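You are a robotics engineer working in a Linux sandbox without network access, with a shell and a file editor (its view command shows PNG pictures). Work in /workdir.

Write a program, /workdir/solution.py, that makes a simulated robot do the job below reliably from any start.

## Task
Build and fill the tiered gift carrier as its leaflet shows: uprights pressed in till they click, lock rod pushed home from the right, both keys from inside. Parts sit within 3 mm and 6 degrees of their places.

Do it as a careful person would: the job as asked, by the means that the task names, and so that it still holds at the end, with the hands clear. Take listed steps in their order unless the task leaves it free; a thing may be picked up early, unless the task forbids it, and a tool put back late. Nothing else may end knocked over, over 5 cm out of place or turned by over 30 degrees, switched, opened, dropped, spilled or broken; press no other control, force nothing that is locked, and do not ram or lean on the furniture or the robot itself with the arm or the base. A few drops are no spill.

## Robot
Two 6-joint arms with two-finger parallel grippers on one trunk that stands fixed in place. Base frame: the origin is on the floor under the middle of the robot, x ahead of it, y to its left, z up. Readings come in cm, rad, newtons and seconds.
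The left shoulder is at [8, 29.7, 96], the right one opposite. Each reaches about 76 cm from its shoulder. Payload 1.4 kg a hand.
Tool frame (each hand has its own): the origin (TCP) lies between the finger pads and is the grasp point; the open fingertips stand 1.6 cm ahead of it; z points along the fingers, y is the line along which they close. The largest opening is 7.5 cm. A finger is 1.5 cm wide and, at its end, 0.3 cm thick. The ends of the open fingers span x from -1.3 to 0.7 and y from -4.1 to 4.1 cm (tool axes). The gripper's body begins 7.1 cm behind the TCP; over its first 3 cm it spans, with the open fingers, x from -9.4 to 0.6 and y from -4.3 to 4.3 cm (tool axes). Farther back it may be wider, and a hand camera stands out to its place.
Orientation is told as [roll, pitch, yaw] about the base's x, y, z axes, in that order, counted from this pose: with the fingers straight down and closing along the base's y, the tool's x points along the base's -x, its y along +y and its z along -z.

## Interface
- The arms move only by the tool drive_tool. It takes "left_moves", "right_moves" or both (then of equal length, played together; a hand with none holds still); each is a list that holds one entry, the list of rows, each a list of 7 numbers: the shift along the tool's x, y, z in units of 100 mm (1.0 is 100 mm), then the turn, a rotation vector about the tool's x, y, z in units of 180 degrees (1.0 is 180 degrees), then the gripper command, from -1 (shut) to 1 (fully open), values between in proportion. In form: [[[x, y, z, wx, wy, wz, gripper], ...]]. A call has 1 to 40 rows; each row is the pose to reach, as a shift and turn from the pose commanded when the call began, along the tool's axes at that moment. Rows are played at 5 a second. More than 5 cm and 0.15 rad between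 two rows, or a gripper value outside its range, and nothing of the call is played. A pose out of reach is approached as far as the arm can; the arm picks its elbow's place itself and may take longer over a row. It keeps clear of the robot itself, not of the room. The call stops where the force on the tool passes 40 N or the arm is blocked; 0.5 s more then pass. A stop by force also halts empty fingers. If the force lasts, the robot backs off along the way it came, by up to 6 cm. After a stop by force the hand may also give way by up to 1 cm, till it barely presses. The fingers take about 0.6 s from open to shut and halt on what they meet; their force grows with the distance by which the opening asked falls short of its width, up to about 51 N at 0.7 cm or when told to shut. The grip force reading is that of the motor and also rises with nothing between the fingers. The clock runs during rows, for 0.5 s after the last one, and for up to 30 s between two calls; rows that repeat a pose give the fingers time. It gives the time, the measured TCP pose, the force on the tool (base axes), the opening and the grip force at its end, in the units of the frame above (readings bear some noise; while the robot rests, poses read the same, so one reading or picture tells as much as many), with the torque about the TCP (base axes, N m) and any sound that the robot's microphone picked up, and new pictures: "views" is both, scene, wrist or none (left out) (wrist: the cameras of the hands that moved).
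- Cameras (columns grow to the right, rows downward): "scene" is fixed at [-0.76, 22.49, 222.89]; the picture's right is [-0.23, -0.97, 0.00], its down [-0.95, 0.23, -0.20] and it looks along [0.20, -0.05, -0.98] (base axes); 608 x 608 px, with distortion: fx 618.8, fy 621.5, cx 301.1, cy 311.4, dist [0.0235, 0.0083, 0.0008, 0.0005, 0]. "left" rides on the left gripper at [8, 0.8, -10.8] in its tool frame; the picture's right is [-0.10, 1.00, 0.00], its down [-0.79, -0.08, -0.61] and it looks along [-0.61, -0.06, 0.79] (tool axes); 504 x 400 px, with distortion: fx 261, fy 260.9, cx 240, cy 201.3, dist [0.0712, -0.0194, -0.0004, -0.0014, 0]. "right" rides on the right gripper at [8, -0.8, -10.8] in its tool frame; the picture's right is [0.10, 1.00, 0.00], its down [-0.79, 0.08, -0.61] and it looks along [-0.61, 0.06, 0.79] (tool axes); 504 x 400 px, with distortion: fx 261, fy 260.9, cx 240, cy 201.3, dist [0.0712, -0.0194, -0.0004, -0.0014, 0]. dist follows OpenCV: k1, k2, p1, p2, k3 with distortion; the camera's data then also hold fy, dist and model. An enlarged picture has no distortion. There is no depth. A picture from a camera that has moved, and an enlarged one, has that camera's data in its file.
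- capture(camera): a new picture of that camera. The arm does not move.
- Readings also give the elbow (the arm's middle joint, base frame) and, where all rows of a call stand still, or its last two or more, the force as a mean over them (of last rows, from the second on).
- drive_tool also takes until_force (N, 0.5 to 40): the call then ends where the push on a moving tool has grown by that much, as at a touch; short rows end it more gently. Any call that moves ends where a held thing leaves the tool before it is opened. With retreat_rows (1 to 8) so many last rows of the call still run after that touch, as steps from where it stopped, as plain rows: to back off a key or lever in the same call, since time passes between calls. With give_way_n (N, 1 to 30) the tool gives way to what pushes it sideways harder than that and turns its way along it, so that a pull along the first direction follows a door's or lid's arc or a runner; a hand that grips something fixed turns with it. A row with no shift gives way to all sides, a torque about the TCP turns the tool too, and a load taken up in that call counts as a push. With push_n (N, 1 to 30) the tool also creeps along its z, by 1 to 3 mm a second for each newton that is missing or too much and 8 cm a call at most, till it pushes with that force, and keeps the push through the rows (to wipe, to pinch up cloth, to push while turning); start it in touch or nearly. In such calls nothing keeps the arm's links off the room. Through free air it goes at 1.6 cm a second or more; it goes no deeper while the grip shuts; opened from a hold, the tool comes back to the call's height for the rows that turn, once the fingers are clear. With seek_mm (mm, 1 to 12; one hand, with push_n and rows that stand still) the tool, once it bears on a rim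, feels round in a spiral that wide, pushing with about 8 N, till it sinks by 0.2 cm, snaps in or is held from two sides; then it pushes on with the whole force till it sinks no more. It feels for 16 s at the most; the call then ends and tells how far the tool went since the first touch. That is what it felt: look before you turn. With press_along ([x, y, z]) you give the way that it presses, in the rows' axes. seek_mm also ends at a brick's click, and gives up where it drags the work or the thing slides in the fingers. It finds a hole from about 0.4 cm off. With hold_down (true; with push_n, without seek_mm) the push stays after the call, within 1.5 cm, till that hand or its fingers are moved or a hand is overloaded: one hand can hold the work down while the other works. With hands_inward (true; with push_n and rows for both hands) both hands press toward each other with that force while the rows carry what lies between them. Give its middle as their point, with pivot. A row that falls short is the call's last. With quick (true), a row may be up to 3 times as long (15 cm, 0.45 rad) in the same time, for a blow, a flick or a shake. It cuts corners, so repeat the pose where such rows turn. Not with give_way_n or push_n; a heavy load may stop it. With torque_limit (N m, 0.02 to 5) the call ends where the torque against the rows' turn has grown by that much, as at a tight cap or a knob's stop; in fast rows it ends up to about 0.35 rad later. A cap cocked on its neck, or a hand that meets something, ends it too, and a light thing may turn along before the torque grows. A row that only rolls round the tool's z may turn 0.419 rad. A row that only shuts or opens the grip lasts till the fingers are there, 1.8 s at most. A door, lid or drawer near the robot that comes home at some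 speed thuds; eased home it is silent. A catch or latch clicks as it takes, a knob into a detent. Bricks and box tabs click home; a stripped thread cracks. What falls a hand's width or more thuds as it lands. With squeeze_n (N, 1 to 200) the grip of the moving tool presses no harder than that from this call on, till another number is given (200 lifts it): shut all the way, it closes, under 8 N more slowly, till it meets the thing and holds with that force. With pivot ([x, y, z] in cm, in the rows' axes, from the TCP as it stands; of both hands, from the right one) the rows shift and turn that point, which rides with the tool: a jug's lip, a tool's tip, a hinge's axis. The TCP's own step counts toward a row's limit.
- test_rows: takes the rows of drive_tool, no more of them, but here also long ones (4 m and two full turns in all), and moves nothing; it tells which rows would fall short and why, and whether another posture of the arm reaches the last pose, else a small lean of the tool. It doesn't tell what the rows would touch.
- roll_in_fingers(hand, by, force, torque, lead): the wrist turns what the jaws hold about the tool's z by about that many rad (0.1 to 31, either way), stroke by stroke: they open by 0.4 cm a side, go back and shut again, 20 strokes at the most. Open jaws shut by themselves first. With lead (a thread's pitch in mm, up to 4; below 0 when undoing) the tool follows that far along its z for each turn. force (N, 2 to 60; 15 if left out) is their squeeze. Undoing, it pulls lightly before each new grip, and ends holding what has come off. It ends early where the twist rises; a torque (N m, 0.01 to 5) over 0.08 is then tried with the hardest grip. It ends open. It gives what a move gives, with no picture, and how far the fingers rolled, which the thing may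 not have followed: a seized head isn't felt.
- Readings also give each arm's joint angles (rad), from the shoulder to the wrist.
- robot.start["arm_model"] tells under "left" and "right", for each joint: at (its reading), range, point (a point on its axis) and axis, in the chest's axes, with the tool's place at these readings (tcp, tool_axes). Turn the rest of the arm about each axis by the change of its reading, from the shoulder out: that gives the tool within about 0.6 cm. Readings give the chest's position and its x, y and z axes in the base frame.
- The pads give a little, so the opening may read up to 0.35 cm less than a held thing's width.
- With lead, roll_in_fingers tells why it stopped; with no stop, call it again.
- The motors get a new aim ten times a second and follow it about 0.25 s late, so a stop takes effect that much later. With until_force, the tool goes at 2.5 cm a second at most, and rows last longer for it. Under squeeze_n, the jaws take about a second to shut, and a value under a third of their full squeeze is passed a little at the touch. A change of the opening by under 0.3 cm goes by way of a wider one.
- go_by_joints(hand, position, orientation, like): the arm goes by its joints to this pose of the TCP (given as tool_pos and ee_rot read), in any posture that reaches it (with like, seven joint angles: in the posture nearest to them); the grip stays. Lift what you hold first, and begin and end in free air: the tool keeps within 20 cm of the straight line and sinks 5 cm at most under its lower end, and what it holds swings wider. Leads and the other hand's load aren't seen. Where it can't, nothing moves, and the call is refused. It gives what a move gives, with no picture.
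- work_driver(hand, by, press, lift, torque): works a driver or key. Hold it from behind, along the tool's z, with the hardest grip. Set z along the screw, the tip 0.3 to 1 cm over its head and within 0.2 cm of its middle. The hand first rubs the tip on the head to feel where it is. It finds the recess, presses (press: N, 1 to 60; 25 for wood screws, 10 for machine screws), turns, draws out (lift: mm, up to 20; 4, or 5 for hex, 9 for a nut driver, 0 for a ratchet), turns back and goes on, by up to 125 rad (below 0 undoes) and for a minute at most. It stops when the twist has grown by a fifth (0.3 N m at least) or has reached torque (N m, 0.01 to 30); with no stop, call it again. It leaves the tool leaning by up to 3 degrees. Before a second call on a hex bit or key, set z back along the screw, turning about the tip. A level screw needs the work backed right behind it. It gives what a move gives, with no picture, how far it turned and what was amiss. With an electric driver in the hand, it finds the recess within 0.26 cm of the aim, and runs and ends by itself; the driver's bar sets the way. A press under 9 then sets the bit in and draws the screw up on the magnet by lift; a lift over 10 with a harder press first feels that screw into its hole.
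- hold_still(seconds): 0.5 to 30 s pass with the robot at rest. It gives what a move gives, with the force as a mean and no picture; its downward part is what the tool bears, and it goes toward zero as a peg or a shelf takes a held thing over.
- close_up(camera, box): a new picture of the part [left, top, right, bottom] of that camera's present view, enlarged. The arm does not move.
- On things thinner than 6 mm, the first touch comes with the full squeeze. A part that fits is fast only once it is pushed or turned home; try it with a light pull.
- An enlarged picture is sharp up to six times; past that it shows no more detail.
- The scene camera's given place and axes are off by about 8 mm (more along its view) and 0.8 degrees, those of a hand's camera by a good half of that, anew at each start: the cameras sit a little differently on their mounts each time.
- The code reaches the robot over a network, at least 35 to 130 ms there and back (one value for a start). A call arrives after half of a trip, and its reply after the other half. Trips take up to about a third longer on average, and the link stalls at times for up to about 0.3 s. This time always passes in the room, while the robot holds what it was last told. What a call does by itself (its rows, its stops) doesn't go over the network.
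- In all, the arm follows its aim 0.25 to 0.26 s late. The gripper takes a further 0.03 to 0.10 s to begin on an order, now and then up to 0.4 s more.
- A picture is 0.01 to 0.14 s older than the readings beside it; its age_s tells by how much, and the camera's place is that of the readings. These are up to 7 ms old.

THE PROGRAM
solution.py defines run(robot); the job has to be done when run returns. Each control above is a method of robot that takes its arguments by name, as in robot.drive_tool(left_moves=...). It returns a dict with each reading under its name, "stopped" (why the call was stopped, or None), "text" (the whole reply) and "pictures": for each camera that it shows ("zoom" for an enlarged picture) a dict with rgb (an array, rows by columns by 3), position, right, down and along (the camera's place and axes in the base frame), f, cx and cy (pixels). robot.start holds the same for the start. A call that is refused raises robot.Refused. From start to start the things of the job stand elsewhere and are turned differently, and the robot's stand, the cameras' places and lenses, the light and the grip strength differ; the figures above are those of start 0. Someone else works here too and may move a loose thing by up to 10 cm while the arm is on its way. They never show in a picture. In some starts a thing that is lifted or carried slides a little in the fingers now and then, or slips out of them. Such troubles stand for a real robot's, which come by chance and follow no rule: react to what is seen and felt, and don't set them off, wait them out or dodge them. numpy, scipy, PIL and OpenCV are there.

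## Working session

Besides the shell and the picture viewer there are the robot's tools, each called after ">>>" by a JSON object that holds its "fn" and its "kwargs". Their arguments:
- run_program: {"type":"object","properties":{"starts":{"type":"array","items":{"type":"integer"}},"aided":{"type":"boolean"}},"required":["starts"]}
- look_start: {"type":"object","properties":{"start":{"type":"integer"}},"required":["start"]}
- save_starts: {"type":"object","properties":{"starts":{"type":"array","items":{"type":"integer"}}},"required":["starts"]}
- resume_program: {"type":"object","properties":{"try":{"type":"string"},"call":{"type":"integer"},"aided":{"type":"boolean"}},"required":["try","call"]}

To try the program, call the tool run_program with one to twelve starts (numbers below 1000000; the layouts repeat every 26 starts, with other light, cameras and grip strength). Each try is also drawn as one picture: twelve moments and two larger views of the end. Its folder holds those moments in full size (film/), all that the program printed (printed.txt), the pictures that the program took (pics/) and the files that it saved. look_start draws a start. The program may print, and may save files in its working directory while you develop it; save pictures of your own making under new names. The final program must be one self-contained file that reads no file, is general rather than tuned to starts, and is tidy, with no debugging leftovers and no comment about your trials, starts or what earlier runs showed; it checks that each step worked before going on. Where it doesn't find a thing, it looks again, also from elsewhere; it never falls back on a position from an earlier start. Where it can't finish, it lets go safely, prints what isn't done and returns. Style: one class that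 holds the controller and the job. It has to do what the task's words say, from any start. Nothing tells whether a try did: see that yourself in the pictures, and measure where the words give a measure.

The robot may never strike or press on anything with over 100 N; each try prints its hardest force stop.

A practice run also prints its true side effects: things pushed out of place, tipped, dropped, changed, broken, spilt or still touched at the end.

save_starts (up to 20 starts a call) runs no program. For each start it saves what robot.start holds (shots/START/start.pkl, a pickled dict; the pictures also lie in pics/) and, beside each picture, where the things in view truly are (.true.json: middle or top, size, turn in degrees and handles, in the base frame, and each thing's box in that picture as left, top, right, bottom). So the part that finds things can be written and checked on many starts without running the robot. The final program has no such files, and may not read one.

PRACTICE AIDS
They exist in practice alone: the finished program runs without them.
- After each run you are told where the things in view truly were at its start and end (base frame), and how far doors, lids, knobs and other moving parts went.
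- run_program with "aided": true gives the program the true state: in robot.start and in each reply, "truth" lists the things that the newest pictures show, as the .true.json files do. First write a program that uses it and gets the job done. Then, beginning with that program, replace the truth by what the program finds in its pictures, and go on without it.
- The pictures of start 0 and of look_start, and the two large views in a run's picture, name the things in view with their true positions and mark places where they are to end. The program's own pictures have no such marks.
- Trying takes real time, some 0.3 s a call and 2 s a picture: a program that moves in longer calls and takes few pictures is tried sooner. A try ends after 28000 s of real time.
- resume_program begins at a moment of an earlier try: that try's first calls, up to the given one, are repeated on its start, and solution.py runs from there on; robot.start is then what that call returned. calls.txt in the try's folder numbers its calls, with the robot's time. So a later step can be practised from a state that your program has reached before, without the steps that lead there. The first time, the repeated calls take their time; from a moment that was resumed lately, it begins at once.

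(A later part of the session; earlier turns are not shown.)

```bash
cd /workdir && sed -n 290,560p src/j_job.py
```

```text
            rod, base = self.pose_of(hand.load), self.pose_of(self.base)
            point = apply(rod, X * apply(inverse(rod) @ base, hole)[0])
            self.pin(hand, point, base[:3, axis], (point - apply(base, hole)) @ base[:3, axis])

    def line_up(self, hand, step, place, way, tolerance):
        """Bring the load to a pose in the base's frame, correcting and looking in turn."""
        heading = self.site(step)[:3, :3] @ way
        for _ in range(4):
            nose, tool = self.nose(hand, place, way), self.tool_for(hand, self.site(step) @ place)
            if joint_room(hand.arm, self.reading_for(hand, tool)) < 0:
                raise Setback('the arm does not reach')
            free = hand.aim @ inverse(hand.reading)
            there = self.close_in(hand, tool, tolerance, nose.mean(0), heading)
            if not there:
                self.aim_at(hand, shifted(free @ hand.reading, -0.9 * heading), 0.8)
                self.shaken(hand)
            self.watch(hand, nose)
            change = apply(self.tool_for(hand, self.site(step) @ place), nose) - apply(tool, nose)
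            if there and np.linalg.norm(change, axis=1).max() < 1.5 * tolerance:
                return

    def snap_in(self, hand, point, clicks, most=30):
        """Press down at a point that rides with the tool, ever harder, till there is another click; then ease off."""
        start, free = hand.reading, hand.aim
        for _ in range(most // 3):
            if self.clicks == clicks:
                spot = apply(hand.reading, point)
                upright = pose(spot, start[:3, :3]) @ pose(-point)
                lead = joint_angles(hand.arm, hand.aim) + bends(hand.arm, hand.angles, spot, -3 * Z)
                lead += 0.5 * (joint_angles(hand.arm, upright) - joint_angles(hand.arm, hand.reading))
                self.aim_at(hand, chain(hand.arm, lead)[0], 0.6)
        self.aim_at(hand, hand.reading @ inverse(start) @ shifted(free, 0.4 * Z), 1.0)

    def shaken(self, hand):
        """After a touch, the base may have moved on the table, the parts in their places and the load in the jaws."""
        self.loosen(self.base, self.pose_of(self.base), (0.15, 0.15, 0), (0, 0, 0.7))
        for step in self.steps:
            if step.done and step.kind in TIERS:
                self.loosen(step.part, self.pose_of(step.part), (0.03, 0.03, 0), (0, 0, 0.2))
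        if hand.load:
            self.loosen(hand.load, self.pose_of(hand), (0.1, 0.02, 0.1), (0.3, 2, 0.3))

    def lag(self, hand, step, goal, nose):
        """How far the load's leading corners are from where the goal has them, in the base's axes."""
        site = self.site(step)
        return (apply(self.tool_for(hand, site @ goal), nose) - apply(self.pose_of(hand), nose)) @ site[:3, :3]

    def pass_gate(self, hand, step, gate, goal, way, lined_up):
        """Line the load up at a gate and take it on to the next."""
        kind, clicks = hand.load.kind, self.clicks
        for number in range(4):
            if number or not lined_up:
                self.line_up(hand, step, gate, way, 0.15)
            site, start, nose = self.site(step), hand.aim, self.nose(hand, goal, way)
            tool, pressed = self.tool_for(hand, site @ goal), step.kind == 'upright'
            if step.kind == 'key':
                self.feel(hand, self.pose_of(hand), -Z, 0.6, 0.8)
                self.aim_at(hand, shifted(hand.aim, 0.3 * Z))
                tool[2, 3] = self.pose_of(hand)[2, 3]
            slack = 0.45 if pressed else 0.15
            through = self.advance(hand, tool, site[:3, :3] @ way, nose.mean(0), slack, kind.engaged)
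            if through and pressed:
                self.snap_in(hand, nose.mean(0), clicks)
            self.shaken(hand)
            if through and step.kind in TIERS:
                point = apply(self.pose_of(hand), nose.mean(0))
                self.pin(hand, point, site[:3, 0], -self.lag(hand, step, goal, nose).mean(0)[0])
            if self.clicks > clicks and pressed:
                return
            if through and not pressed:
                self.watch(hand, nose)
                if (self.lag(hand, step, goal, nose) @ way).max() < kind.engaged + 0.15:
                    return
            self.aim_at(hand, start, 0.8)
        raise Setback('it does not go in')

    def insert(self, plan, step):
        """Take the load in through the gates of its path, from outside or from where it already is, and let go."""
        hand, part, path = plan.hand, plan.part, plan.path
        way = np.round(unit(path[-1][:3, 3] - path[-2][:3, 3]))
        if plan.astray:
            gates = [gate for gate in path[1:-2] if self.lag(hand, step, gate, np.zeros(3)) @ way > 0] + path[-2:]
        else:
            self.travel(hand, self.tool_for(hand, self.site(step) @ path[0]))
            self.shaken(hand)
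            self.check_load(hand)
            self.line_up(hand, step, path[0], way, 0.4)
            gates = path[1:]
        try:
            for gate, goal in zip(gates, gates[1:]):
                hand.guides = [hole for hole in step.holes if apply(gate, part.shape.hull)[:, 0].min() < hole[0] - 1]
                aside = np.cross(self.lag(hand, step, gate, self.nose(hand, gate, way)), way)
                self.pass_gate(hand, step, gate, goal, way, gate is not gates[0] and np.abs(aside).max() < 0.15)
        except Setback:
            self.back_out(hand, step, path[0], -way)
            raise
        finally:
            hand.guides = []
        step.seat = min((step.place @ twin for twin in part.kind.twins), key=lambda place: apart(place, path[-1])[1])
        step.part = part
        self.let_go(hand, self.base, self.site(step) @ (path[-1] if step.kind == 'key' else step.seat))

    def back_out(self, hand, step, gate, way):
        """Take the load straight back out as far as a gate; what won't come out is let go where it is."""
        if self.holds(hand):
            heading, distance = self.site(step)[:3, :3] @ way, self.lag(hand, step, gate, np.zeros(3)) @ way
            with suppress(Setback):
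                if self.advance(hand, shifted(self.pose_of(hand), distance * heading), heading, slack=0.5, enough=1.2):
                    return
            self.let_go(hand, self.base, self.pose_of(hand.load))

    def freedoms(self, step):
        """The ways in which a part may miss its place: a frame, and shifts along and turns about its axes."""
        shape = step.part.shape
        frame = self.site(step) @ step.place @ pose(shape.middle)
        if step.part.kind.pushes:
            return frame, (0.3, 0.03, 0.01), (0, 0, 3 * (step.kind == 'key'))
        return frame, 0.3, np.array([20, 20, 20 * (step.kind != 'tin')]) / shape.radius

    def examine(self, hand, step):
        """Find out afresh how a part sits in its place; tell whether the pictures show it."""
        part, scores = step.part, np.zeros(2)
        for camera in (hand.camera, self.scene):
            view = self.picture(camera, self.around(part))
            self.study(view, self.base, (0.5, 0.5, 0), (0, 0, 2))
            if camera is hand.camera:
                self.loosen(part, *self.freedoms(step))
            self.see(view, [part])
            scores += self.agreement([part])
        return scores[0] >= 0.5 * scores[1]

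    def misfit(self, step):
        """How far a part's middle is from its place, how far its highest corner is above it, and how it is turned."""
        shape, error = step.part.shape, inverse(self.site(step)) @ self.pose_of(step.part)
        rise = (apply(error, shape.hull) - apply(step.seat, shape.hull))[:, 2].max()
        return apply(error, shape.middle) - apply(step.seat, shape.middle), rise, turn_of(error @ inverse(step.seat))[2]

    def nudge(self, hand, start, end, way, press, aside):
        """Push with the fingertips from one pose to another and on to a stop, bear to one side, and come back."""
        self.close_in(hand, shifted(start, -0.6 * way), 0.15, TIP * Z, way)
        free = hand.aim
        self.feel(hand, start, way, press, 0.5 * (end[:3, 3] - start[:3, 3]) @ way)
        self.feel(hand, end, way, press, 1.2)
        if np.linalg.norm(aside) > 0.2:
            self.aim_at(hand, shifted(hand.aim, aside), 0.3)
        self.aim_at(hand, free, 0.8)

    def push_home(self, step):
        """Push a part to its stop with the tips of the shut jaws; a key is squared up against its upright as well."""
        part, site = step.part, self.site(step)
        way = site[:3, :3] @ unit(-step.path[-1] * (1, 1, 0))
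        frames = [site @ step.place @ twin for twin in part.kind.twins]
        leg = self.make_leg(part, part.kind.pushes, frames, [0.3 * way, -2 * way, 2 * Z - 2 * way], 0.0, 0.0, 0.0)
        parked = [[0.5 * (apart(self.pose_of(hand), site)[0] > 40)] for hand in self.hands]
        hand, tool, frame = self.best_of(leg, self.grip_costs(part, part.kind.pushes) + parked)
        part.failed.append((hand, inverse(frame) @ tool))
        tool = inverse(site) @ tool
        back = part.shape.middle + inverse(site @ step.seat)[:3, :3] @ -way * part.shape.radius
        self.park(self.other(hand))
        self.travel(hand, shifted(site @ tool, 2 * Z - 2 * way), 0.0)
        for press in (0.9, 1.2, 1.2, 1.4, 1.4):
            self.examine(hand, step)
            (offset, _, yaw), site = self.misfit(step), self.site(step)
            if press > 1 and abs(offset[0]) < 0.15 and abs(yaw) < 3 * DEG:
                break
            start = shifted(site @ tool, apply(self.pose_of(part), back) - apply(site @ step.seat, back))
            self.nudge(hand, start, site @ tool, way, press, np.clip(9 * yaw, -0.9, 0.9) * np.cross(Z, way))
            self.attach(part, self.base, site @ step.seat, 0.04, 0.3)
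            self.shaken(hand)
        self.withdraw(hand)

    def confirm(self, step):
        """See from a good viewpoint that a part sits in its place, unless it has clicked in."""
        part = step.part
        hand = min(self.hands, key=lambda hand: apart(self.pose_of(hand), self.pose_of(part))[0])
        if step.kind != 'upright':
            with suppress(Setback):
                self.travel(hand, self.vantage(hand, part, freedom(*self.freedoms(step))), 6.0)
            shown = self.examine(hand, step) or step.kind == 'rod'
            offset, rise, yaw = self.misfit(step)
            if part.kind.pushes and shown:
                if abs(offset[0]) > 0.28 or abs(yaw) > 5.5 * DEG:
                    raise Setback('it is not home')
            elif not shown or np.linalg.norm(offset[:2]) > 0.6 or rise > 0.5:
                step.part, part.known = None, shown
                raise Setback('it does not sit in its place')
        shift, swing = part.kind.play
        self.attach(part, self.base, self.site(step) @ step.seat, (shift, shift, 0.03), (0.2, 0.2, swing))
        if step.kind == 'upright':
            for camera in (hand.camera, self.scene):
                self.look(camera, self.around(part), self.base)
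        step.done = True

    # ------------------------------------------------------------ the job

    def carry_out(self, plan, step=None):
        part, upset = plan.part, self.upset(plan.part)
        try:
            self.take(plan)
            self.insert(plan, step) if plan.path else self.set_down(plan.hand, plan.goal)
        except Setback:
            part.failed.append((plan.hand, plan.grip.tool))
            raise
        part.unsure = upset and rest_of(part.kind, plan.goal) is part.kind.rest

    def bring_forward(self):
        """Parts behind the carrier that would get out of reach are first laid where a hand can take them later."""
        for part in self.known():
            for _ in range(3 * (self.middle(part)[0] > self.middle(self.base)[0] + 8)):
                try:
                    if part.known and (plan := self.foresight(part)):
                        self.carry_out(plan)
                    break
                except Setback as trouble:
                    print(f'bringing the {part.name} forward: {trouble}')
                    with suppress(Setback):
                        self.recover()

    def attempt(self, step):
        for number in range(8):
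            if step.part is None:
                for part in self.known():
                    if part.unsure:
                        self.identify(part)
                self.carry_out(self.choose(step, number == 0), step)
        if step.part is None:
            raise Setback('no grip serves')
        if step.part.kind.pushes:
            self.push_home(step)
        self.confirm(step)

    def do(self, step):
        for number in range(12):
            try:
                if number or self.lost():
                    self.recover()
                return self.attempt(step)
            except Setback as trouble:
                print(f'{step.name}: {trouble}')
        raise Setback(f'the {step.name} could not be fitted')

    def finish(self):
        """Leave the hands empty and clear of the work."""
        for way_out in (self.put_away, self.put_away, self.drop_off):
            for hand in self.hands:
                with suppress(Setback):
                    if hand.load:
                        way_out(hand)
        for hand in self.hands * 3:
            try:
                self.park(hand)
            except Setback:
                with suppress(Setback):
                    self.withdraw(hand)

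    def build(self):
        try:
            self.survey()
            self.bring_forward()
            for step in self.steps:
                self.do(step)
        except Setback as trouble:
            print(f'Stopped: {trouble}')
        self.finish()
        missing = [step.name for step in self.steps if not step.done]
        print('Not done: ' + ', '.join(missing) if missing else 'The carrier is built.')


def run(robot):
    CarrierBuilder(robot).build()
```

```bash
cd /workdir && cat src/e_find.py && grep -n "finger" src/b_shapes.py src/c_parts.py && cat tmp/r226.py
```

```text
# ---------------------------------------------------------------- finding things by their colour and outline

COLOURS = dict(table=(0, 0, 0), shadow=(0, 0, -0.6), black=(0, 0, -1.5), white=(0.08, -0.08, 0.43),
               wood=(0.31, -0.12, -0.7), red=(0.9, -0.13, -0.63), gold=(0.23, -0.65, -0.2), orange=(0.38, -1.2, -0.2),
               blue=(-0.23, 0.25, -0.35), green=(-0.28, -0.39, -0.3))
CELL = 0.3
GRID = np.stack(np.meshgrid(np.arange(12, 80, CELL), np.arange(-75, 75, CELL)), axis=-1)


def cells(points):
    return ((points[..., :2] - GRID[0, 0]) / CELL).round().astype(np.int32)


def from_above(view, image, height):
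    """An image of the view, laid out over the level plane at that height; and which cells it covers."""
    points = np.dstack([GRID, np.full(GRID.shape[:2], height)])
    pixels = project(view, points)[0].astype(np.float32)
    return cv2.remap(image, pixels, None, cv2.INTER_LINEAR), in_picture(view, points)


def colour_map(view, height):
    """For each pixel the number of the nearest colour, taken relative to the colour of the table."""
    tone = np.log(cv2.GaussianBlur(view.rgb, (0, 0), 0.7).astype(np.float32) + 8)
    colour = np.dstack([tone[..., 0] - tone[..., 1], tone[..., 2] - tone[..., 1], tone.mean(2)])
    plan, covered = from_above(view, colour, height)
    grey = plan[covered & (GRID[..., 0] > 25) & (GRID[..., 0] < 62)]
    grey = grey[(np.abs(grey[:, :2]).max(1) < 0.25) & (grey[:, 2] > 4.0)]
    colour -= np.median(grey, axis=0) if len(grey) > 100 else (-0.04, -0.02, 4.9)
    return np.argmin([(((colour - np.float32(entry)) * np.float32((1, 1, 0.4))) ** 2).sum(2)
                      for entry in COLOURS.values()], axis=0)


def paint(image, view, points):
    """Clear the image where the view shows the hull of the points."""
    pixels, depth = project(view, points)
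    if depth.min() > 3:
        cv2.fillConvexPoly(image, cv2.convexHull(pixels.round().astype(np.int32)), 0)


def without(view, colours, bodies):
    """The colour map with these bodies painted over in the table's colour."""
    colours = colours.astype(np.uint8)
    for shape, frame in bodies:
        paint(colours, view, apply(frame, shape.hull))
    return colours


def stencils(shape, frame, sight):
    """Filters that take the mean over the shape's outline, as seen along the sight line, and over a band around it."""
    size, fine = 2 * math.ceil((shape.radius + 4) / CELL) + 1, CELL / 3
    inside = np.zeros((3 * size, 3 * size), np.uint8)
    for piece in shape.pieces:
        points = apply(frame, piece)
        shadow = (points[:, :2] - points[:, 2:] * sight[:2] / sight[2]) / fine + 3 * size // 2
        cv2.fillConvexPoly(inside, cv2.convexHull(shadow.round().astype(np.int32)), 1)
    away = cv2.distanceTransform(1 - inside, cv2.DIST_L2, 3) * fine
    return [cv2.resize(np.float32(9 * area / area.sum()), (size, size), interpolation=cv2.INTER_AREA)
            for area in (inside, (away > 0.5) & (away < 1.7))]


def print_shown(view, shape, frame, others):
    """Above 0 if the view shows print where a body has its label, below 0 if it shows that face plain."""
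    eye, points = view.frame[:3, 3], apply(frame, shape.label)
    points = points[in_picture(view, points) & ~hidden(eye, points, others)]
    columns, rows = project(view, points)[0].round().astype(int).T
    slopes = np.hypot(*[slope[rows, columns] for slope in view.slopes]).max(1, initial=0)
    facing = np.clip(3 * frame[:3, 2] @ unit(eye - frame[:3, 3]) - 0.6, 0, 1)
    return facing * (np.clip(slopes / 0.03 - 0.5, 0, 1) - 0.2).sum() / len(shape.label)


def credit(view, wanted, shape, frame, others):
    """How well (0 to 1) the view bears out a body: by its edges in all directions, and by the wanted colour."""
    edges = visible_edges(view, [(shape, frame)], others)
    if len(edges.owner) < 8:
        return 0.0
    steps, trust = edge_steps(view, edges, 1.5)
    support, amount = edges.weight * trust * (np.abs(steps) < 1.5), edges.weight.sum()
    match = support.sum() / max(amount, 5)
    due, found = ((edges.normals * weights[:, None]).T @ edges.normals for weights in (edges.weight, support))
    weakest = np.linalg.eigvals(np.linalg.solve(due + np.eye(2), found + match * np.eye(2))).real.min()
    outside = np.ones(wanted.shape, np.uint8)
    for piece in shape.pieces:
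        paint(outside, view, apply(frame, piece))
    away = cv2.distanceTransform(outside, cv2.DIST_L2, 3) * project(view, apply(frame, shape.middle))[1] / view.f
    filled, spilt = (wanted[area].sum() / max(area.sum(), 1) for area in (away == 0, (away > 0.25) & (away < 1)))
    hull = apply(frame, shape.hull)
    shown = (in_picture(view, hull) & ~hidden(view.frame[:3, 3], hull, others)).mean()
    side_up = 1 if shape.label is None else min(1, 0.9 + print_shown(view, shape, frame, others))
    by_edges = (match + weakest) / 2 * (0.55 + 0.45 * shown) * min(1, 0.6 + amount / 60)
    return by_edges * min(1, 0.5 + filled) * (1 - spilt) * side_up


def sightings(view, colours, kind, rest, names, height, others):
    """Where the view shows a part of this kind, in these colours, resting so at this height: (credit, pose)."""
    extent = np.ptp(apply(rest, kind.shape.hull), axis=0)
    wanted = np.isin(colours, [list(COLOURS).index(name) for name in names])
    layers, covered = from_above(view, np.float32(np.dstack([wanted, colours > 1])), height + extent[2] / 2)
    if layers[..., 0].sum() * CELL ** 2 < 0.08 * extent[0] * extent[1]:
        return []
    left, top, width, depth = cv2.boundingRect((layers[..., 0] > 0.3).astype(np.uint8))
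    window = np.s_[max(top - 9, 0):top + depth + 9, max(left - 9, 0):left + width + 9]
    sight = np.r_[GRID[layers[..., 0] > 0.3].mean(0), height] - view.frame[:3, 3]
    even = kind.even and rest is kind.rest
    yaws = np.arange(0, math.pi if even else 2 * math.pi, np.clip(0.6 * extent[:2].min() / extent.max(), 0.05, 0.25))
    scores = []
    for yaw in yaws:
        inside, around = stencils(kind.shape, flat(0, 0, -extent[2] / 2, yaw) @ rest, sight)
        scores.append(cv2.filter2D(layers[window][..., 0], -1, inside)
                      - 1.5 * cv2.filter2D(layers[window][..., 1], -1, around))
    best, headings, found = np.max(scores, axis=0) * covered[window], yaws[np.argmax(scores, axis=0)], []
    while best.max() > 0.25 and len(found) < 4:
        cell = np.unravel_index(best.argmax(), best.shape)
        spot, tries = GRID[window][cell], []
        for swing in ([0] if even else [0, math.pi]) + ([-0.4, 0.4] if extent.max() < 4 else []):
            frame = flat(*spot, height, headings[cell] + swing)
            twists = freedom(frame, (0.5, 0.5, 0.2), (0.3, 0.3, 5 if extent.max() > 6 else 10))
            frame = fit_alone(view, kind.shape, frame @ rest, twists, others)
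            tries.append((credit(view, wanted, kind.shape, frame, others), frame))
        found.append(max(tries, key=lambda entry: entry[0]))
        best[np.linalg.norm(GRID[window] - spot, axis=2) < max(2.5, 0.45 * extent[:2].max())] = 0
    return found
src/c_parts.py:93:def finger_shape(strokes=()):
src/c_parts.py:99:    """One finger of a gripper in the tool frame, with its pad at y = 0."""
src/c_parts.py:139:TIP = 1.6  # how far the fingertips stand ahead of the grasp point
src/c_parts.py:235:        finger=make_kind(
src/c_parts.py:236:            finger_shape(), None, [(0, y, 1.25, along, 2.97, 0.05 * y * y) for y in (0, 2)],
exec(open('/workdir/dev/replay.py').read())
import sys
d='/workdir/runs/041_start226'
C=[int(l.split()[0]) for l in open(d+'/calls.txt') if 'close_up' in l]
FS=dict(zip(C,sorted(glob.glob(d+'/pics/*zoom.json'),key=lambda f:int(os.path.basename(f).split('_')[0]))[-len(C):]))
def pic(n):
    p=json.load(open(FS[n])); p['rgb']=cv2.imread(FS[n][:-4]+'png')[...,::-1]; return p
def cam_of(c,n):
    p=np.array(pic(n)['position']); return c.scene if p[2]>150 else None
def set_hands(c,poses):
    r={}
    for h in c.hands:
        T=poses.get(h.name,h.reading); q=np.zeros(7); q[JOINTS]=joint_angles(h.arm,T)
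        r.update({h.name+'_tool_pos':T[:3,3],h.name+'_ee_rot':Rotation.from_matrix(T[:3,:3]@DOWN).as_euler('xyz'),h.name+'_joint angles':q,h.name+'_opening':2.96,h.name+'_grasp_force':20,h.name+'_contact_force':np.zeros(3)})
    c.note(r)
PARK={s:flat(6,55*k,100,90*DEG*k)@pose(rotation=DOWN) for s,k in (('left',1),('right',-1))}
def feed(c,ns,hand):
    hp=[n for n in ns if cam_of(c,n) is None]
    if hp: set_hands(c,{hand.name:camera_frame(pic(hp[0]))@inverse(hand.camera.local)})
    q=list(ns)
    def picture(camera,points=None):
        n=q.pop(0); v=make_view(pic(n),c.pose_of(camera)); v.camera=camera; c.last=v; v.n=n; return v
    c.picture=picture
def start():
    c=ck('/workdir/runs/043_start226/ck_*_s10.pkl'); set_hands(c,PARK); return c
if __name__=='__main__':
    c=start(); h=c.hands[1]; st=c.steps[10]; plan=c.choose(st,True); p=plan.part
    feed(c,[535,536],h); c.loosen(p,pose(c.middle(p)),(0.2,0.2,0),(0,0,2)); c.review([c.picture(h.camera),c.picture(c.scene)])
    for n in (537,539): feed(c,[n],h); c.look(h.camera,None,p,(0.5,0.5,0),(0,0,7))
    feed(c,[548],h); T=c.pose_of(h); c.attach(p,h,T@inverse(plan.grip.tool),(0.12,0.06,0.12),(1.5,3,1.5),T); c.forget(h.haze,1.0); h.load,h.width=p,2.97
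    def show(n):
        L=inverse(c.pose_of(h))@c.pose_of(p)@plan.grip.tool; S=inverse(c.site(st)@st.place)@c.pose_of(p); print(n,'m %.2f'%p.match,'held',L[:3,3].round(2),(turn_of(L)/DEG).round(1),'haze %.1f'%c.state[h.haze][0],'site',S[:3,3].round(2),'tilt %.1f'%(S[2,1]/DEG))
        cv2.imwrite('/workdir/runs/041_start226/v%04d.jpg'%n,draw(c.last,c.bodies(c.known()),[b for q in c.hands for b in c.robot_bodies(q)]))
    c.check_load(h); show(548); c.loosen(c.base,c.pose_of(c.base),(0.5,0.5,0),(0,0,1.5))
    feed(c,[551],h); c.check_load(h); show(551)
    for n in (553,556,560,579,596,602,608,613,622,627,631,635):
        if n in (579,596,622): c.shaken(h)
        feed(c,[n-1,n],h); c.watch(h,np.zeros((1,3))); show(n)
```

```bash
cd /workdir && cat src/d_fit.py && cat src/c_parts.py
```

```text
# ---------------------------------------------------------------- fitting shapes to pictures

BINS = 8


def camera_frame(picture):
    axes = np.array([picture['right'], picture['down'], picture['along']], float).T
    return pose(picture['position'], Rotation.from_matrix(axes).as_matrix())


def lens_of(picture):
    return Record(f=picture['f'], centre=np.array([picture['cx'], picture['cy']]),
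                  size=np.array(np.shape(picture['rgb'])[1::-1]))


def make_view(picture, frame):
    """A picture with its camera and its colour gradients."""
    rgb = np.asarray(picture['rgb'])
    tone = cv2.GaussianBlur(np.log(rgb.astype(np.float32) + 25), (0, 0), 0.9)
    return Record(rgb=rgb, tone=tone, frame=frame, maps={}, **vars(lens_of(picture)),
                  slopes=[cv2.Sobel(tone, cv2.CV_32F, dx, 1 - dx, scale=1 / 8) for dx in (1, 0)])


def project(view, points):
    local = apply(inverse(view.frame), points)
    return view.f * local[..., :2] / np.maximum(local[..., 2:], 0.5) + view.centre, local[..., 2]


def in_picture(view, points, margin=3):
    pixels, depth = project(view, points)
    return (depth > 3) & (pixels > margin).all(-1) & (pixels < view.size - 1 - margin).all(-1)


def pixel_rates(view, points):
    """How the points' pixels move (n, 2, 6) under a twist."""
    local = apply(inverse(view.frame), points)
    axes = view.frame[:3, :3].T
    shift = view.f / local[:, 2, None, None] * (axes[:2] - (local[:, :2] / local[:, 2:])[..., None] * axes[2])
    return np.concatenate([shift, np.cross(points[:, None], shift)], axis=2)


def hidden(eye, points, bodies):
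    """Which points lie behind one of the bodies (shape, pose), seen from the eye; its own housing aside."""
    result = np.zeros(len(points), bool)
    for shape, frame in bodies:
        back = inverse(frame)
        start = apply(back, eye)
        rays = apply(back, points) - start
        reach = np.clip(rays @ (shape.middle - start) / (rays * rays).sum(1), 0, 1)
        near = np.flatnonzero(np.linalg.norm(start + reach[:, None] * rays - shape.middle, axis=1) < shape.radius)
        for planes in shape.solids if len(near) else ():
            heights = planes[:, :3] @ start + planes[:, 3] + 0.02
            if heights.max() > 2.5:
                rates = rays[near] @ planes[:, :3].T + 1e-9
                cuts = -heights / rates
                enters, leaves = np.where(rates < 0, cuts, 0).max(1), np.where(rates > 0, cuts, 1).min(1)
                result[near] |= np.maximum(enters, 0) < np.minimum(leaves, 1)
    return result


def visible_edges(view, bodies, others, margin=3):
    """Samples of the bodies' edges that the view shows, each weighted by its length in the picture."""
    eye, found = view.frame[:3, 3], [np.zeros((0, 7))]
    for number, (shape, frame) in enumerate(bodies):
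        sight = apply(inverse(frame), eye) - shape.points
        sight /= np.linalg.norm(sight, axis=1)[:, None]
        first, second = ((normal * sight).sum(1) for normal in shape.normals)
        shown = np.where(shape.sharp, np.maximum(first, second) > 0.12, first * second < 0)
        shown &= np.abs((shape.steps * sight).sum(1)) < 0.997 * np.linalg.norm(shape.steps, axis=1)
        found.append(np.c_[apply(frame, shape.points[shown]), shape.steps[shown] @ frame[:3, :3].T,
                           np.full(shown.sum(), number)])
    found = np.vstack(found)
    found = found[in_picture(view, found[:, :3], margin)]
    found = found[~hidden(eye, found[:, :3], list(bodies) + list(others))]
    rates = pixel_rates(view, found[:, :3])
    along = (rates[..., :3] @ found[:, 3:6, None])[..., 0]
    lengths = np.linalg.norm(along, axis=1)
    return Record(points=found[:, :3], pixels=project(view, found[:, :3])[0], rates=rates,
                  owner=found[:, 6].astype(int), normals=along[:, ::-1] * (-1, 1) / lengths[:, None],
                  weight=np.minimum(lengths / 4, 1))


def edge_maps(view, blur):
    """Per direction, how much edge lies within about `blur` pixels of each place."""
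    if 'sharp' not in view.maps:
        gx, gy = view.slopes
        xx, xy, yy = (cv2.GaussianBlur(cv2.transform(a * b, np.ones((1, 3), np.float32)), (0, 0), 0.8)
                      for a, b in ((gx, gx), (gx, gy), (gy, gy)))
        view.maps['sharp'] = []
        for angle in np.arange(BINS) * math.pi / BINS:
            c, s = math.cos(angle), math.sin(angle)
            across = np.sqrt(np.maximum(c * c * xx + 2 * c * s * xy + s * s * yy, 0))
            along = np.sqrt(np.maximum(xx + yy - across * across, 0))
            excess = np.maximum(across - 2 * along, 0) ** 2
            view.maps['sharp'].append(excess / (excess + 0.04 ** 2))
    if blur not in view.maps:
        step = max(1, blur // 2)
        maps = []
        for sharp in view.maps['sharp']:
            small = cv2.resize(sharp, None, fx=1 / step, fy=1 / step, interpolation=cv2.INTER_AREA)
            near, around = (cv2.GaussianBlur(small, (0, 0), size / step) for size in (blur, 2 * blur + 3))
            maps.append(np.pad((near - 0.7 * around) * math.hypot(1, blur / 1.5), 1))
        view.maps[blur] = np.array(maps), step
    return view.maps[blur]


def edge_steps(view, edges, reach):
    """For each sample, the distance along its normal to the likeliest edge, and that edge's strength."""
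    offsets = np.arange(-math.ceil(2 * reach) - 1, math.ceil(2 * reach) + 1.1, 0.5)
    normals, sums = edges.normals[:, None], 0
    for side in (-2, 0, 2):
        spots = edges.pixels[:, None] + offsets[:, None] * normals + side * normals[..., ::-1] * (1, -1)
        sums = sums + sum(cv2.remap(slope, spots.astype(np.float32), None, cv2.INTER_CUBIC) * normals[..., k, None]
                          for k, slope in enumerate(view.slopes))
    strength = np.linalg.norm(sums, axis=2) / 3
    before, here, after = strength[:, :-2], strength[:, 1:-1], strength[:, 2:]
    worth = ((here > before) & (here >= after)) * here / (here + 0.1) * np.exp(-0.5 * (offsets[1:-1] / reach) ** 2)
    rows, best = np.arange(len(worth)), worth.argmax(1)
    before, here, after = before[rows, best], here[rows, best], after[rows, best]
    steps = offsets[1:-1][best] + 0.25 * (after - before) / np.maximum(2 * here - before - after, 1e-9)
    return steps, here ** 2 / (here ** 2 + 0.025 ** 2) * (worth.max(1) > 0)


def search(view, bodies, twists, others):
    """Likely values of the freedoms, best first, from a swarm that settles on ever sharper edge maps."""
    random = np.random.default_rng(0)
    edges = visible_edges(view, bodies, others, -20)
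    keep = np.argsort(random.random(len(edges.owner)) / edges.weight)[:300]
    if len(keep) < 8:
        return []
    rates = edges.rates[keep] @ twists[edges.owner[keep]]
    gains, axes = np.linalg.svd(rates.reshape(2 * len(keep), -1) / math.sqrt(len(keep)), full_matrices=False)[1:]
    count = min(7, (gains > 0.8).sum())
    if not count:
        return []
    gains, axes = gains[:count], axes[:count]
    rates, pixels = (rates @ axes.T).astype(np.float32), edges.pixels[keep].astype(np.float32)
    bins = np.round(np.arctan2(*edges.normals[keep].T[::-1]) / math.pi * BINS).astype(np.int32) % BINS

    def leaders(swarm, blur, number, gap):
        maps, step = edge_maps(view, blur)
        columns, rows = (np.clip((pixels[:, k] + 0.5 + swarm.astype(np.float32) @ rates[:, k].T) / step + 1,
                                 0, maps.shape[2 - k] - 1).astype(np.int32) for k in (0, 1))
        scores = maps.ravel()[(bins * maps.shape[1] + rows) * maps.shape[2] + columns].mean(1)
        order = swarm[np.argsort(0.003 * (swarm ** 2).sum(1) - scores)[:600]]
        free, chosen = np.ones(len(order), bool), []
        while free.any() and len(chosen) < number:
            chosen.append(free.argmax())
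            free &= np.linalg.norm((order - order[chosen[-1]]) * gains, axis=1) > gap
        return order[chosen]

    size = int(np.clip(150 * np.prod(np.maximum(gains / 2, 1)), 300, 1500))
    swarm = random.normal(size=(3 * size, count)) * 1.2
    for blur in [blur for blur in (16, 8, 4, 2) if blur <= max(2, gains[0] / 3)] + [1]:
        for spread in (1.2, 0.6):
            best = leaders(swarm, blur, 40, 0.7 * blur)
            noise = random.normal(size=(size, count)) * np.minimum(spread * blur / gains, 0.6) / math.sqrt(count / 3)
            parents = random.integers(len(best), size=size) * random.integers(1, 3, size) // 2
            swarm = np.vstack([best, best[parents] + noise])
    return list(leaders(swarm, 1, 3, 3.0) @ axes)


def settle(view, posed, twists, others, values, heeded):
    """Draw the bodies' edges onto those of the picture, starting from these values of the freedoms."""
    for reach in (3.0, 2.0, 1.5, 1.5):
        edges = visible_edges(view, posed(values), others)
        if len(edges.owner) < 8:
            return None
        rows = (edges.normals[:, None] @ edges.rates @ twists[edges.owner])[:, 0]
        steps, trust = edge_steps(view, edges, reach)
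        amounts = np.bincount(edges.owner, edges.weight, len(twists))
        share = trust * edges.weight * (heeded / (1 + amounts / 60))[edges.owner]
        change = np.zeros(len(values))
        for _ in range(4):
            weights = share / (1 + ((steps - rows @ change) / (0.6 * reach)) ** 2) ** 2
            information = rows.T @ (rows * weights[:, None]) + np.eye(len(values))
            change = np.linalg.solve(information, rows.T @ (weights * steps) - values)
        values = values + change
    support = np.bincount(edges.owner, edges.weight * trust * (np.abs(steps - rows @ change) < 1.5), len(twists))
    return Record(values=values, spread=np.linalg.inv(information), amounts=amounts,
                  matches=support / np.maximum(amounts, 5),
                  merit=support.sum() / (amounts.sum() + 10) - 0.003 * values @ values / len(twists))


def fit(view, posed, twists, others=(), least=0.0):
    """The values of the freedoms (each of unit variance) that lay the bodies' edges best on the view; or None.

    posed(values) gives the bodies (shape, pose), and twists (body, 6, freedom) how they move with the values.
    A long way that ends in a middling fit is searched anew from there. Bodies that match less than `least` have no say.
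    """
    def middles(values):
        return project(view, np.array([apply(frame, shape.middle) for shape, frame in posed(values)]))[0]

    start, best = np.zeros(twists.shape[2]), None
    for scale in (1.0, 0.5, 0.25):
        guesses = [start + scale * values for values in search(view, posed(start), scale * twists, others)] + [start]
        results = [best] + [settle(view, posed, twists, others, values, 1.0) for values in guesses]
        best = max((result for result in results if result), key=lambda result: result.merit, default=None)
        if best is None or best.amounts.sum() < 150 or not 0.4 < best.merit < 0.88:
            break
        start = best.values
        if np.abs(middles(start) - middles(0 * start)).max() < 6:
            break
    if best and best.matches.min() < least:
        return settle(view, posed, twists, others, best.values, best.matches >= least)
    return best


def fit_alone(view, shape, frame, twists, others=()):
    """The pose of one body that fits the view best."""
    result = fit(view, lambda values: [(shape, screw(twists @ values) @ frame)], twists[None], others)
    return screw(twists @ result.values) @ frame if result else frame


# ---------------------------------------------------------------- the parts and the robot's hand (cm)

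def frame_solids(bottom, top):
    """The four walls of a tier."""
    return [corners((-8, -6, bottom), (8, -5.55, top)), corners((-8, 5.55, bottom), (8, 6, top)),
            corners((-8, -6, bottom), (-7.55, 6, top)), corners((7.55, -6, bottom), (8, 6, top))]


def base_shape():
    slab = (-10.7, -6.6, 0.27), (10.7, 6.6, 1.8)
    edges = box_edges(*slab) + box_edges((-8, -6, 1.8), (8, 6, 2.39))
    for level in (1.8, 2.39):
        edges += rectangle((0, 0, level), X * 7.55, Y * 5.55, Z)
    for side in (-1, 1):
        edges += rectangle((side * 8.7, 0, 1.8), X * 0.615, Y * 1.26, Z)
    return make_shape([corners(*slab)] + frame_solids(1.8, 2.39), edges)


def tray_shape(hollows):
    edges = box_edges((-8, -6, 0.62), (8, 6, 4.48)) + hollows
    for level in (1.79, 4.48):
        edges += rectangle((0, 0, level), X * 7.55, Y * 5.55, Z)
    return make_shape([corners((-7.5, -5.5, 0), (7.5, 5.5, 1.79))] + frame_solids(0.62, 4.48), edges)


def round_tray_shape():
    wells = [ring((x, y, 1.79), Z, 2.18) for x in (-3.6, 3.6) for y in (-2.6, 2.6)]
    return tray_shape([edge for well in wells for edge in outline(well, Z)])


def slotted_tray_shape():
    return tray_shape([edge for x in (-4.6, 0, 4.6) for edge in rectangle((x, 0, 1.79), X * 1.575, Y * 4.285, Z)])


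def lid_shape():
    plate, knob = ((-8, -6, 0.62), (8, 6, 1.17)), ((-1.39, -1.18, 1.17), (1.39, 1.18, 3.38))
    edges = box_edges(*plate) + box_edges(*knob)
    for inset in (0.885, 1.065):
        edges += rectangle((0, 0, 1.17), X * (8 - inset), Y * (6 - inset), Z)
    for side in (-1, 1):
        edges += rectangle((side * 1.39, 0, 2.28), Y * 0.5, Z * 0.5, side * X)
    return make_shape([corners(*plate), corners(*knob)], edges)


def upright_shape():
    """The origin is on the lower shoulder; z runs up its length and x through its holes."""
    body = (-0.6, -1.8, 0), (0.6, 1.8, 14.72)
    foot = (-0.6, -1.21, -1.09), (0.6, 1.21, 0)
    head = (-0.6, -0.99, 14.72), (0.6, 0.99, 17.31)
    edges = [edge for box in (body, foot, head) for edge in box_edges(*box, leave=(Z, -Z))]
    edges += rectangle((0, 0, -1.24), X * 0.45, Y * 1.06, -Z) + rectangle((0, 0, 17.56), X * 0.35, Y * 0.74, Z)
    for side in (-1, 1):
        for level, half in ((10.1, 0.425), (16.3, 0.38)):
            edges += rectangle((side * 0.6, 0, level), Y * half, Z * half, side * X)
        for level, inner, face in ((0, 1.21, -Z), (14.72, 0.99, Z)):
            outer = np.array([0.6, side * 1.8, level])
            edges.append((outer, outer - 1.2 * X, face, side * Y, True))
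            edges += [(np.array([x, side * inner, level]), np.array([x, side * 1.8, level]), face, X * x / 0.6, True)
                      for x in (-0.6, 0.6)]
    return make_shape([corners(*body), corners(*foot), corners(*head)], edges, 0.25)


def bar_shape():
    plank = (-10.7, -1.8, 0), (10.7, 1.8, 1.2)
    holes = [edge for x in (-8.7, 8.7) for edge in rectangle((x, 0, 1.2), X * 0.665, Y * 1.05, Z)]
    solids = [corners((left, -1.8, 0), (right, 1.8, 1.2))
              for left, right in ((-10.7, -9.37), (-8.03, 8.03), (9.37, 10.7))]
    solids += [corners((x - 0.67, y, 0), (x + 0.67, y + 0.75, 1.2)) for x in (-8.7, 8.7) for y in (-1.8, 1.05)]
    return make_shape(solids, box_edges(*plank) + holes, 0.25)


def key_shape():
    """The origin is under the head's shoulder; the shank points along x."""
    head, shank = ((-1.16, -0.7, 0), (0, 0.7, 1.6)), ((0, -0.3, 0.03), (2.07, 0.3, 0.63))
    return make_shape([corners(*head), corners(*shank)], box_edges(*head) + box_edges(*shank, leave=(-X,)), 0.1, 0.5)


def rod_shape():
    """The origin is on the axis at the head's shoulder; the tip points along -x."""
    neck, tip, head = -18.95 * X, -19.45 * X, (0.15 * X, 1.9 * X)
    edges = drum_edges(0 * X, neck, 0.29, False) + drum_edges(neck, tip, 0.29, False, 0.08) + drum_edges(*head, 0.75)
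    return make_shape([drum(0 * X, neck, 0.27), drum(*head, 0.73)], edges, 0.2, clarity=0.75)


def tin_shape():
    edges = drum_edges(0.15 * Z, 2.5 * Z, 2.09)
    edges += [edge for radius in (1.575, 1.695) for edge in outline(ring(2.6 * Z, Z, radius), Z)]
    return make_shape([drum(0 * Z, 2.5 * Z, 2.07)], edges, label=(1.0, 1.0, 2.6))


def finger_shape(strokes=()):
    brick = (-1.47, -4.17, 0.03), (1.47, 4.17, 2.16)
    return make_shape([corners(*brick)], box_edges(*brick) + list(strokes), 0.2, label=(0.85, 3.2, 2.2))


def jaw_shape(side):
    """One finger of a gripper in the tool frame, with its pad at y = 0."""
    def placed(points):
        return np.array(points, float) * (1, side, 1)

    back = placed([(0.65, 0.3, 1.57), (0.65, 0.77, -1.07), (0.65, 2.3, -4.76)])
    slope = placed([(0.65, 0, 1.57), (-0.6, 0, 1.57), (-5.16, 0.19, -3.6)])
    tip = placed([(0.65, 0.03, 1.6), (0.65, 0.27, 1.6)])
    edges = [(a, b, X, X, True) for a, b in ((back[0], back[1]), (back[1], back[2]), (tip[0], tip[1]))]
    edges += [(a, b, -side * Y, -side * Y, True) for a, b in zip(slope, slope[1:])]
    point = [(x, y, 1.58) for x in (-0.58, 0.62) for y in (0.02, 0.28)]
    knee = [(x, y, -1.0) for x in (-2.8, 0.62) for y in (0.12, 0.72)]
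    root = [(x, y, z) for x, z in ((-6.1, -4.7), (0.62, -4.7)) for y in (0.25, 2.25)]
    solids = [placed(point + knee), placed(knee + root), placed(corners((-9.4, 0.2, -6.2), (0.62, 2.6, -4.75)))]
    return make_shape(solids, edges, 0.12, 0.9)


def palm_shape():
    camera = apply(pose((8.8, 0, -12.55), turn(-Y * 37.6 * DEG)), corners((-1.3, -2.1, -1.3), (1.3, 2.1, 1.3)))
    return make_shape([corners((-9.4, -4.4, -8.8), (0.7, 4.4, -6.1)), corners((-9.3, -2.9, -14.7), (-1.5, 2.9, -8.8)),
                       corners((-1.5, -0.9, -13.3), (8, 0.9, -12.3)), camera], [], grain=1.6)


def forearm_shape():
    """The origin is at the elbow, where two cheeks make the link wider; z points to the knuckle."""
    return make_shape([corners((-5.5, -5.6, -5), (4.5, 5.6, 14)), corners((-5, -4, 14), (3.5, 4, 29))], [], grain=3.0)


def wrist_shape():
    """The origin is where the last two axes meet; z points to the knuckle and x to the motor that stands out ahead."""
    knuckle, motor = drum((0, -3.6, 7.4), (0, 3.6, 7.4), 3.4), drum((3.5, 0, 0), (9.4, 0, 0), 3.3)
    bracket = np.vstack([corners((0, -2.6, 5), (3.5, 2.6, 9.5)), corners((3.5, -2.6, 0), (8.5, 2.6, 3))])
    return make_shape([knuckle, motor, bracket, corners((-3.4, -3.6, -3.6), (3.5, 3.6, 3.6))], [], grain=2.0)


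def block(low, high, grain=3.0):
    return make_shape([corners(low, high)], [], grain=grain)


# ---------------------------------------------------------------- the kinds of parts and the ways to hold them

TIP = 1.6  # how far the fingertips stand ahead of the grasp point
EYE = np.array([8, 0, -10.8])  # where a hand's camera sits
TILTS = np.arange(-54, 55, 6) * DEG


def resting(points, rotation):
    """The pose of a body that lies on the plane z = 0, its footprint centred on the origin."""
    hull = points @ rotation.T
    return pose(np.r_[-(hull.min(0) + hull.max(0))[:2] / 2, max(0, -hull[:, 2].min())], rotation)


def grips_of(rest, holds, tilts=TILTS, steep=0.0):
    """Tool poses in the part's frame, for holds (x, y, lowest height, heading of the jaws, width, cost) as it rests.

    `steep` is the cost of tilts at which the hand's camera sees the part only from its end.
    """
    grips = []
    for (x, y, floor, heading, width, cost), side, tilt in product(holds, (0, math.pi), tilts):
        axes = turn(Z * (heading + side - math.pi / 2)) @ turn(-Y * tilt) @ DOWN
        tip = np.r_[(x, y) + 0.4 * axes[:2, 2], floor + 0.65 * abs(math.sin(tilt))]
        cost += 0.5 * (tilt - 15 * DEG) ** 2 + steep * np.clip(tilt / (18 * DEG) - 1.4, 0, 1.2) ** 2
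        grips.append(Record(tool=inverse(rest) @ pose(tip - TIP * axes[:, 2], axes), width=width, cost=cost))
    return grips


def flips_of(shape, holds):
    """Tool poses from all around the jaws' axis, for holds (point, axis, width); the tips stay within the part."""
    grips, faces = [], np.vstack([np.eye(3), -np.eye(3)])
    angles = (0, 15, 30, 39, 45, 51, 60, 75)
    for (point, axis, width), side, quarter, angle in product(holds, (1, -1), range(4), angles):
        ahead = turn(axis * (90 * quarter + angle) * DEG) @ np.roll(axis, 1)
        axes = np.array([np.cross(side * axis, ahead), side * axis, ahead]).T
        room = ((shape.hull - point) @ faces.T).max(0) - 0.15 - 0.65 * np.abs(faces @ axes[:, 0])
        depth = (room / np.maximum(faces @ ahead, 1e-3))[faces @ ahead > 0.3].min(initial=0.5)
        grips.append(Record(tool=pose(point + (depth - TIP) * ahead, axes), width=width, cost=0.0))
    return grips


def leaned(tools, widths, lean):
    """Tool poses (..., 4, 4) tipped so that one jaw is lower, and raised so that it comes no lower than before."""
    axes = np.cross(Z, tools[..., :3, 1])
    swing = Rotation.from_rotvec(lean * axes.reshape(-1, 3)).as_matrix().reshape(*axes.shape, 3)
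    pivots = tools[..., :3, 3] + (TIP - 0.5) * tools[..., :3, 2]
    result = tools.copy()
    result[..., :3, :3] = swing @ tools[..., :3, :3]
    result[..., :3, 3] = pivots - (TIP - 0.5) * result[..., :3, 2]
    result[..., 2, 3] += (widths / 2 + 0.3) * abs(math.sin(lean)) - 0.5 * (1 - math.cos(lean))
    return result


def make_kind(shape, colours, holds, turns=2, axis=Z, rotation=np.eye(3), squeeze=200, tilts=TILTS, steep=0.0, leans=(),
              pushes=(), play=(0.06, 0.5), engaged=0.3, haze=0.0, upsets=(), flips=(), topple=12):
    """A kind of part. It looks the same in so many `turns` about its `axis`, and rests on the table in this `rotation`.

    `play` is how far (cm, degrees) it can move in its place, and `engaged` how near to there it may be let go.
    `haze` is the doubt (cm) about its distance from a hand's camera that comes from judging that by its size.
    After a fall it may rest in one of the `upsets` (quarter turns); the `flips` are the holds that turn it back.
    It topples into a resting pose by itself from so many degrees away.
    """
    rest = resting(shape.hull, rotation)
    rests = [rest] + [resting(shape.points, turn(quarters * math.pi / 2)) for quarters in upsets]
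    twins = [pose(rotation=turn(axis * 2 * math.pi * k / turns)) for k in range(turns)]
    grips = [grip for grip in grips_of(rest, holds, tilts, steep)
             if gap_to(apply(grip.tool, [EYE]), [(shape, np.eye(4))], 9)[0] > 3.5]
    return Record(shape=shape, colours=colours, rest=rest, grips=grips, twins=twins, squeeze=squeeze, play=play,
                  even=turns > 1 and abs((rotation @ axis)[2]) > 0.9, pushes=grips_of(rest, pushes), haze=haze,
                  leans=np.r_[0, leans, np.negative(leans)] * DEG, engaged=engaged, rests=rests,
                  flips=flips_of(shape, flips), topple=topple * DEG)


def rest_of(kind, frame):
    return max(kind.rests, key=lambda rest: rest[2, :3] @ frame[2, :3])


def all_kinds():
    along, across = 0.0, math.pi / 2
    walls = [(x, -5.775, 2.7, across, 0.45, 0.02 * x * x) for x in (-4, -2, 0, 2, 4)]
    walls += [(7.775, y, 2.7, along, 0.45, 1.0) for y in (-3.9, 3.9)]
    return dict(
        base=make_kind(base_shape(), ['wood'], []),
        round=make_kind(round_tray_shape(), ['red', 'gold'], walls),
        slotted=make_kind(slotted_tray_shape(), ['red', 'gold'], walls),
        lid=make_kind(lid_shape(), ['red', 'gold'], [(0, 0, 1.6, across, 2.36, 0), (0, 0, 1.6, along, 2.78, 0)]),
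        bar=make_kind(
            bar_shape(), ['wood'],
            [(x, 0, 0.12, across, 3.6, 0.015 * x * x) for x in (0, 3, 6, 8, 9.5)] + [(10.03, 0, 0.2, along, 1.33, 2.0)],
            leans=(5, 10, 15), play=(0.04, 0.3), engaged=0.8,
            upsets=(X,), flips=[((x, 0.9, 0.6), Z, 1.2) for x in (-3, 0, 3)], topple=42),
        upright=make_kind(
            upright_shape(), ['wood'], [(x, 0, 0.12, across, 3.6, 0.02 * (x + 1.5) ** 2) for x in (-4, -1.5, 1, 3.5)],
            rotation=turn(Y * math.pi / 2), tilts=np.r_[-48:-20:3, 21:49:3] * DEG, play=(0.03, 0.3), engaged=0.9,
            upsets=(X,), flips=[((0, 0.9, z), X, 1.2) for z in (5, 8)], topple=42),
        rod=make_kind(
            rod_shape(), ['gold', 'wood'], [(9.75, 0, 0.12, across, 1.45, 0), (7.0, 0, 0.1, across, 0.58, 1.0)],
            turns=24, axis=X, rotation=turn(-Y * 1.35 * DEG), leans=(7, 14, 21, 28), play=(0.08, 0.3), engaged=0.6,
            pushes=[(11.3, 0, 0.1, heading, 0, 0) for heading in (along, across)], haze=0.15),
        finger=make_kind(
            finger_shape(), None, [(0, y, 1.25, along, 2.97, 0.05 * y * y) for y in (0, 2)],
            squeeze=25, steep=1.5, leans=(7, 12), play=(0.06, 1), engaged=0.4, haze=0.2,
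            upsets=(X, Y, 2 * Y), flips=[((0, 2.9, 1.1), X, 2.97), ((0, 2.9, 1.1), Z, 2.15)]),
        tin=make_kind(
            tin_shape(), None, [(0, 0, 1.35, along, 4.18, 0), (0, 0, 1.65, along, 4.18, 0.4)],
            turns=24, squeeze=25, steep=1.0, leans=(6, 10), engaged=0.5, haze=0.12,
            upsets=(X, 2 * X), flips=[((0, 0, 1.3), X, 4.18)]),
        key=make_kind(
            key_shape(), ['gold'], [(-1.05, 0, 0.4, across, 1.4, 0), (-1.04, 0, 0.8, along, 1.16, 1.5)],
            turns=1, squeeze=25, play=(0.06, 2), engaged=0.2, haze=0.2,
            pushes=[(-2.3, 0, 0.55, heading * DEG, 0, 0) for heading in range(0, 180, 30)],
            upsets=(X, -X, -Y, 2 * X), flips=[((-0.58, 0, 0.8), Y, 1.4), ((-0.58, 0, 0.8), Z, 1.6)]))
```

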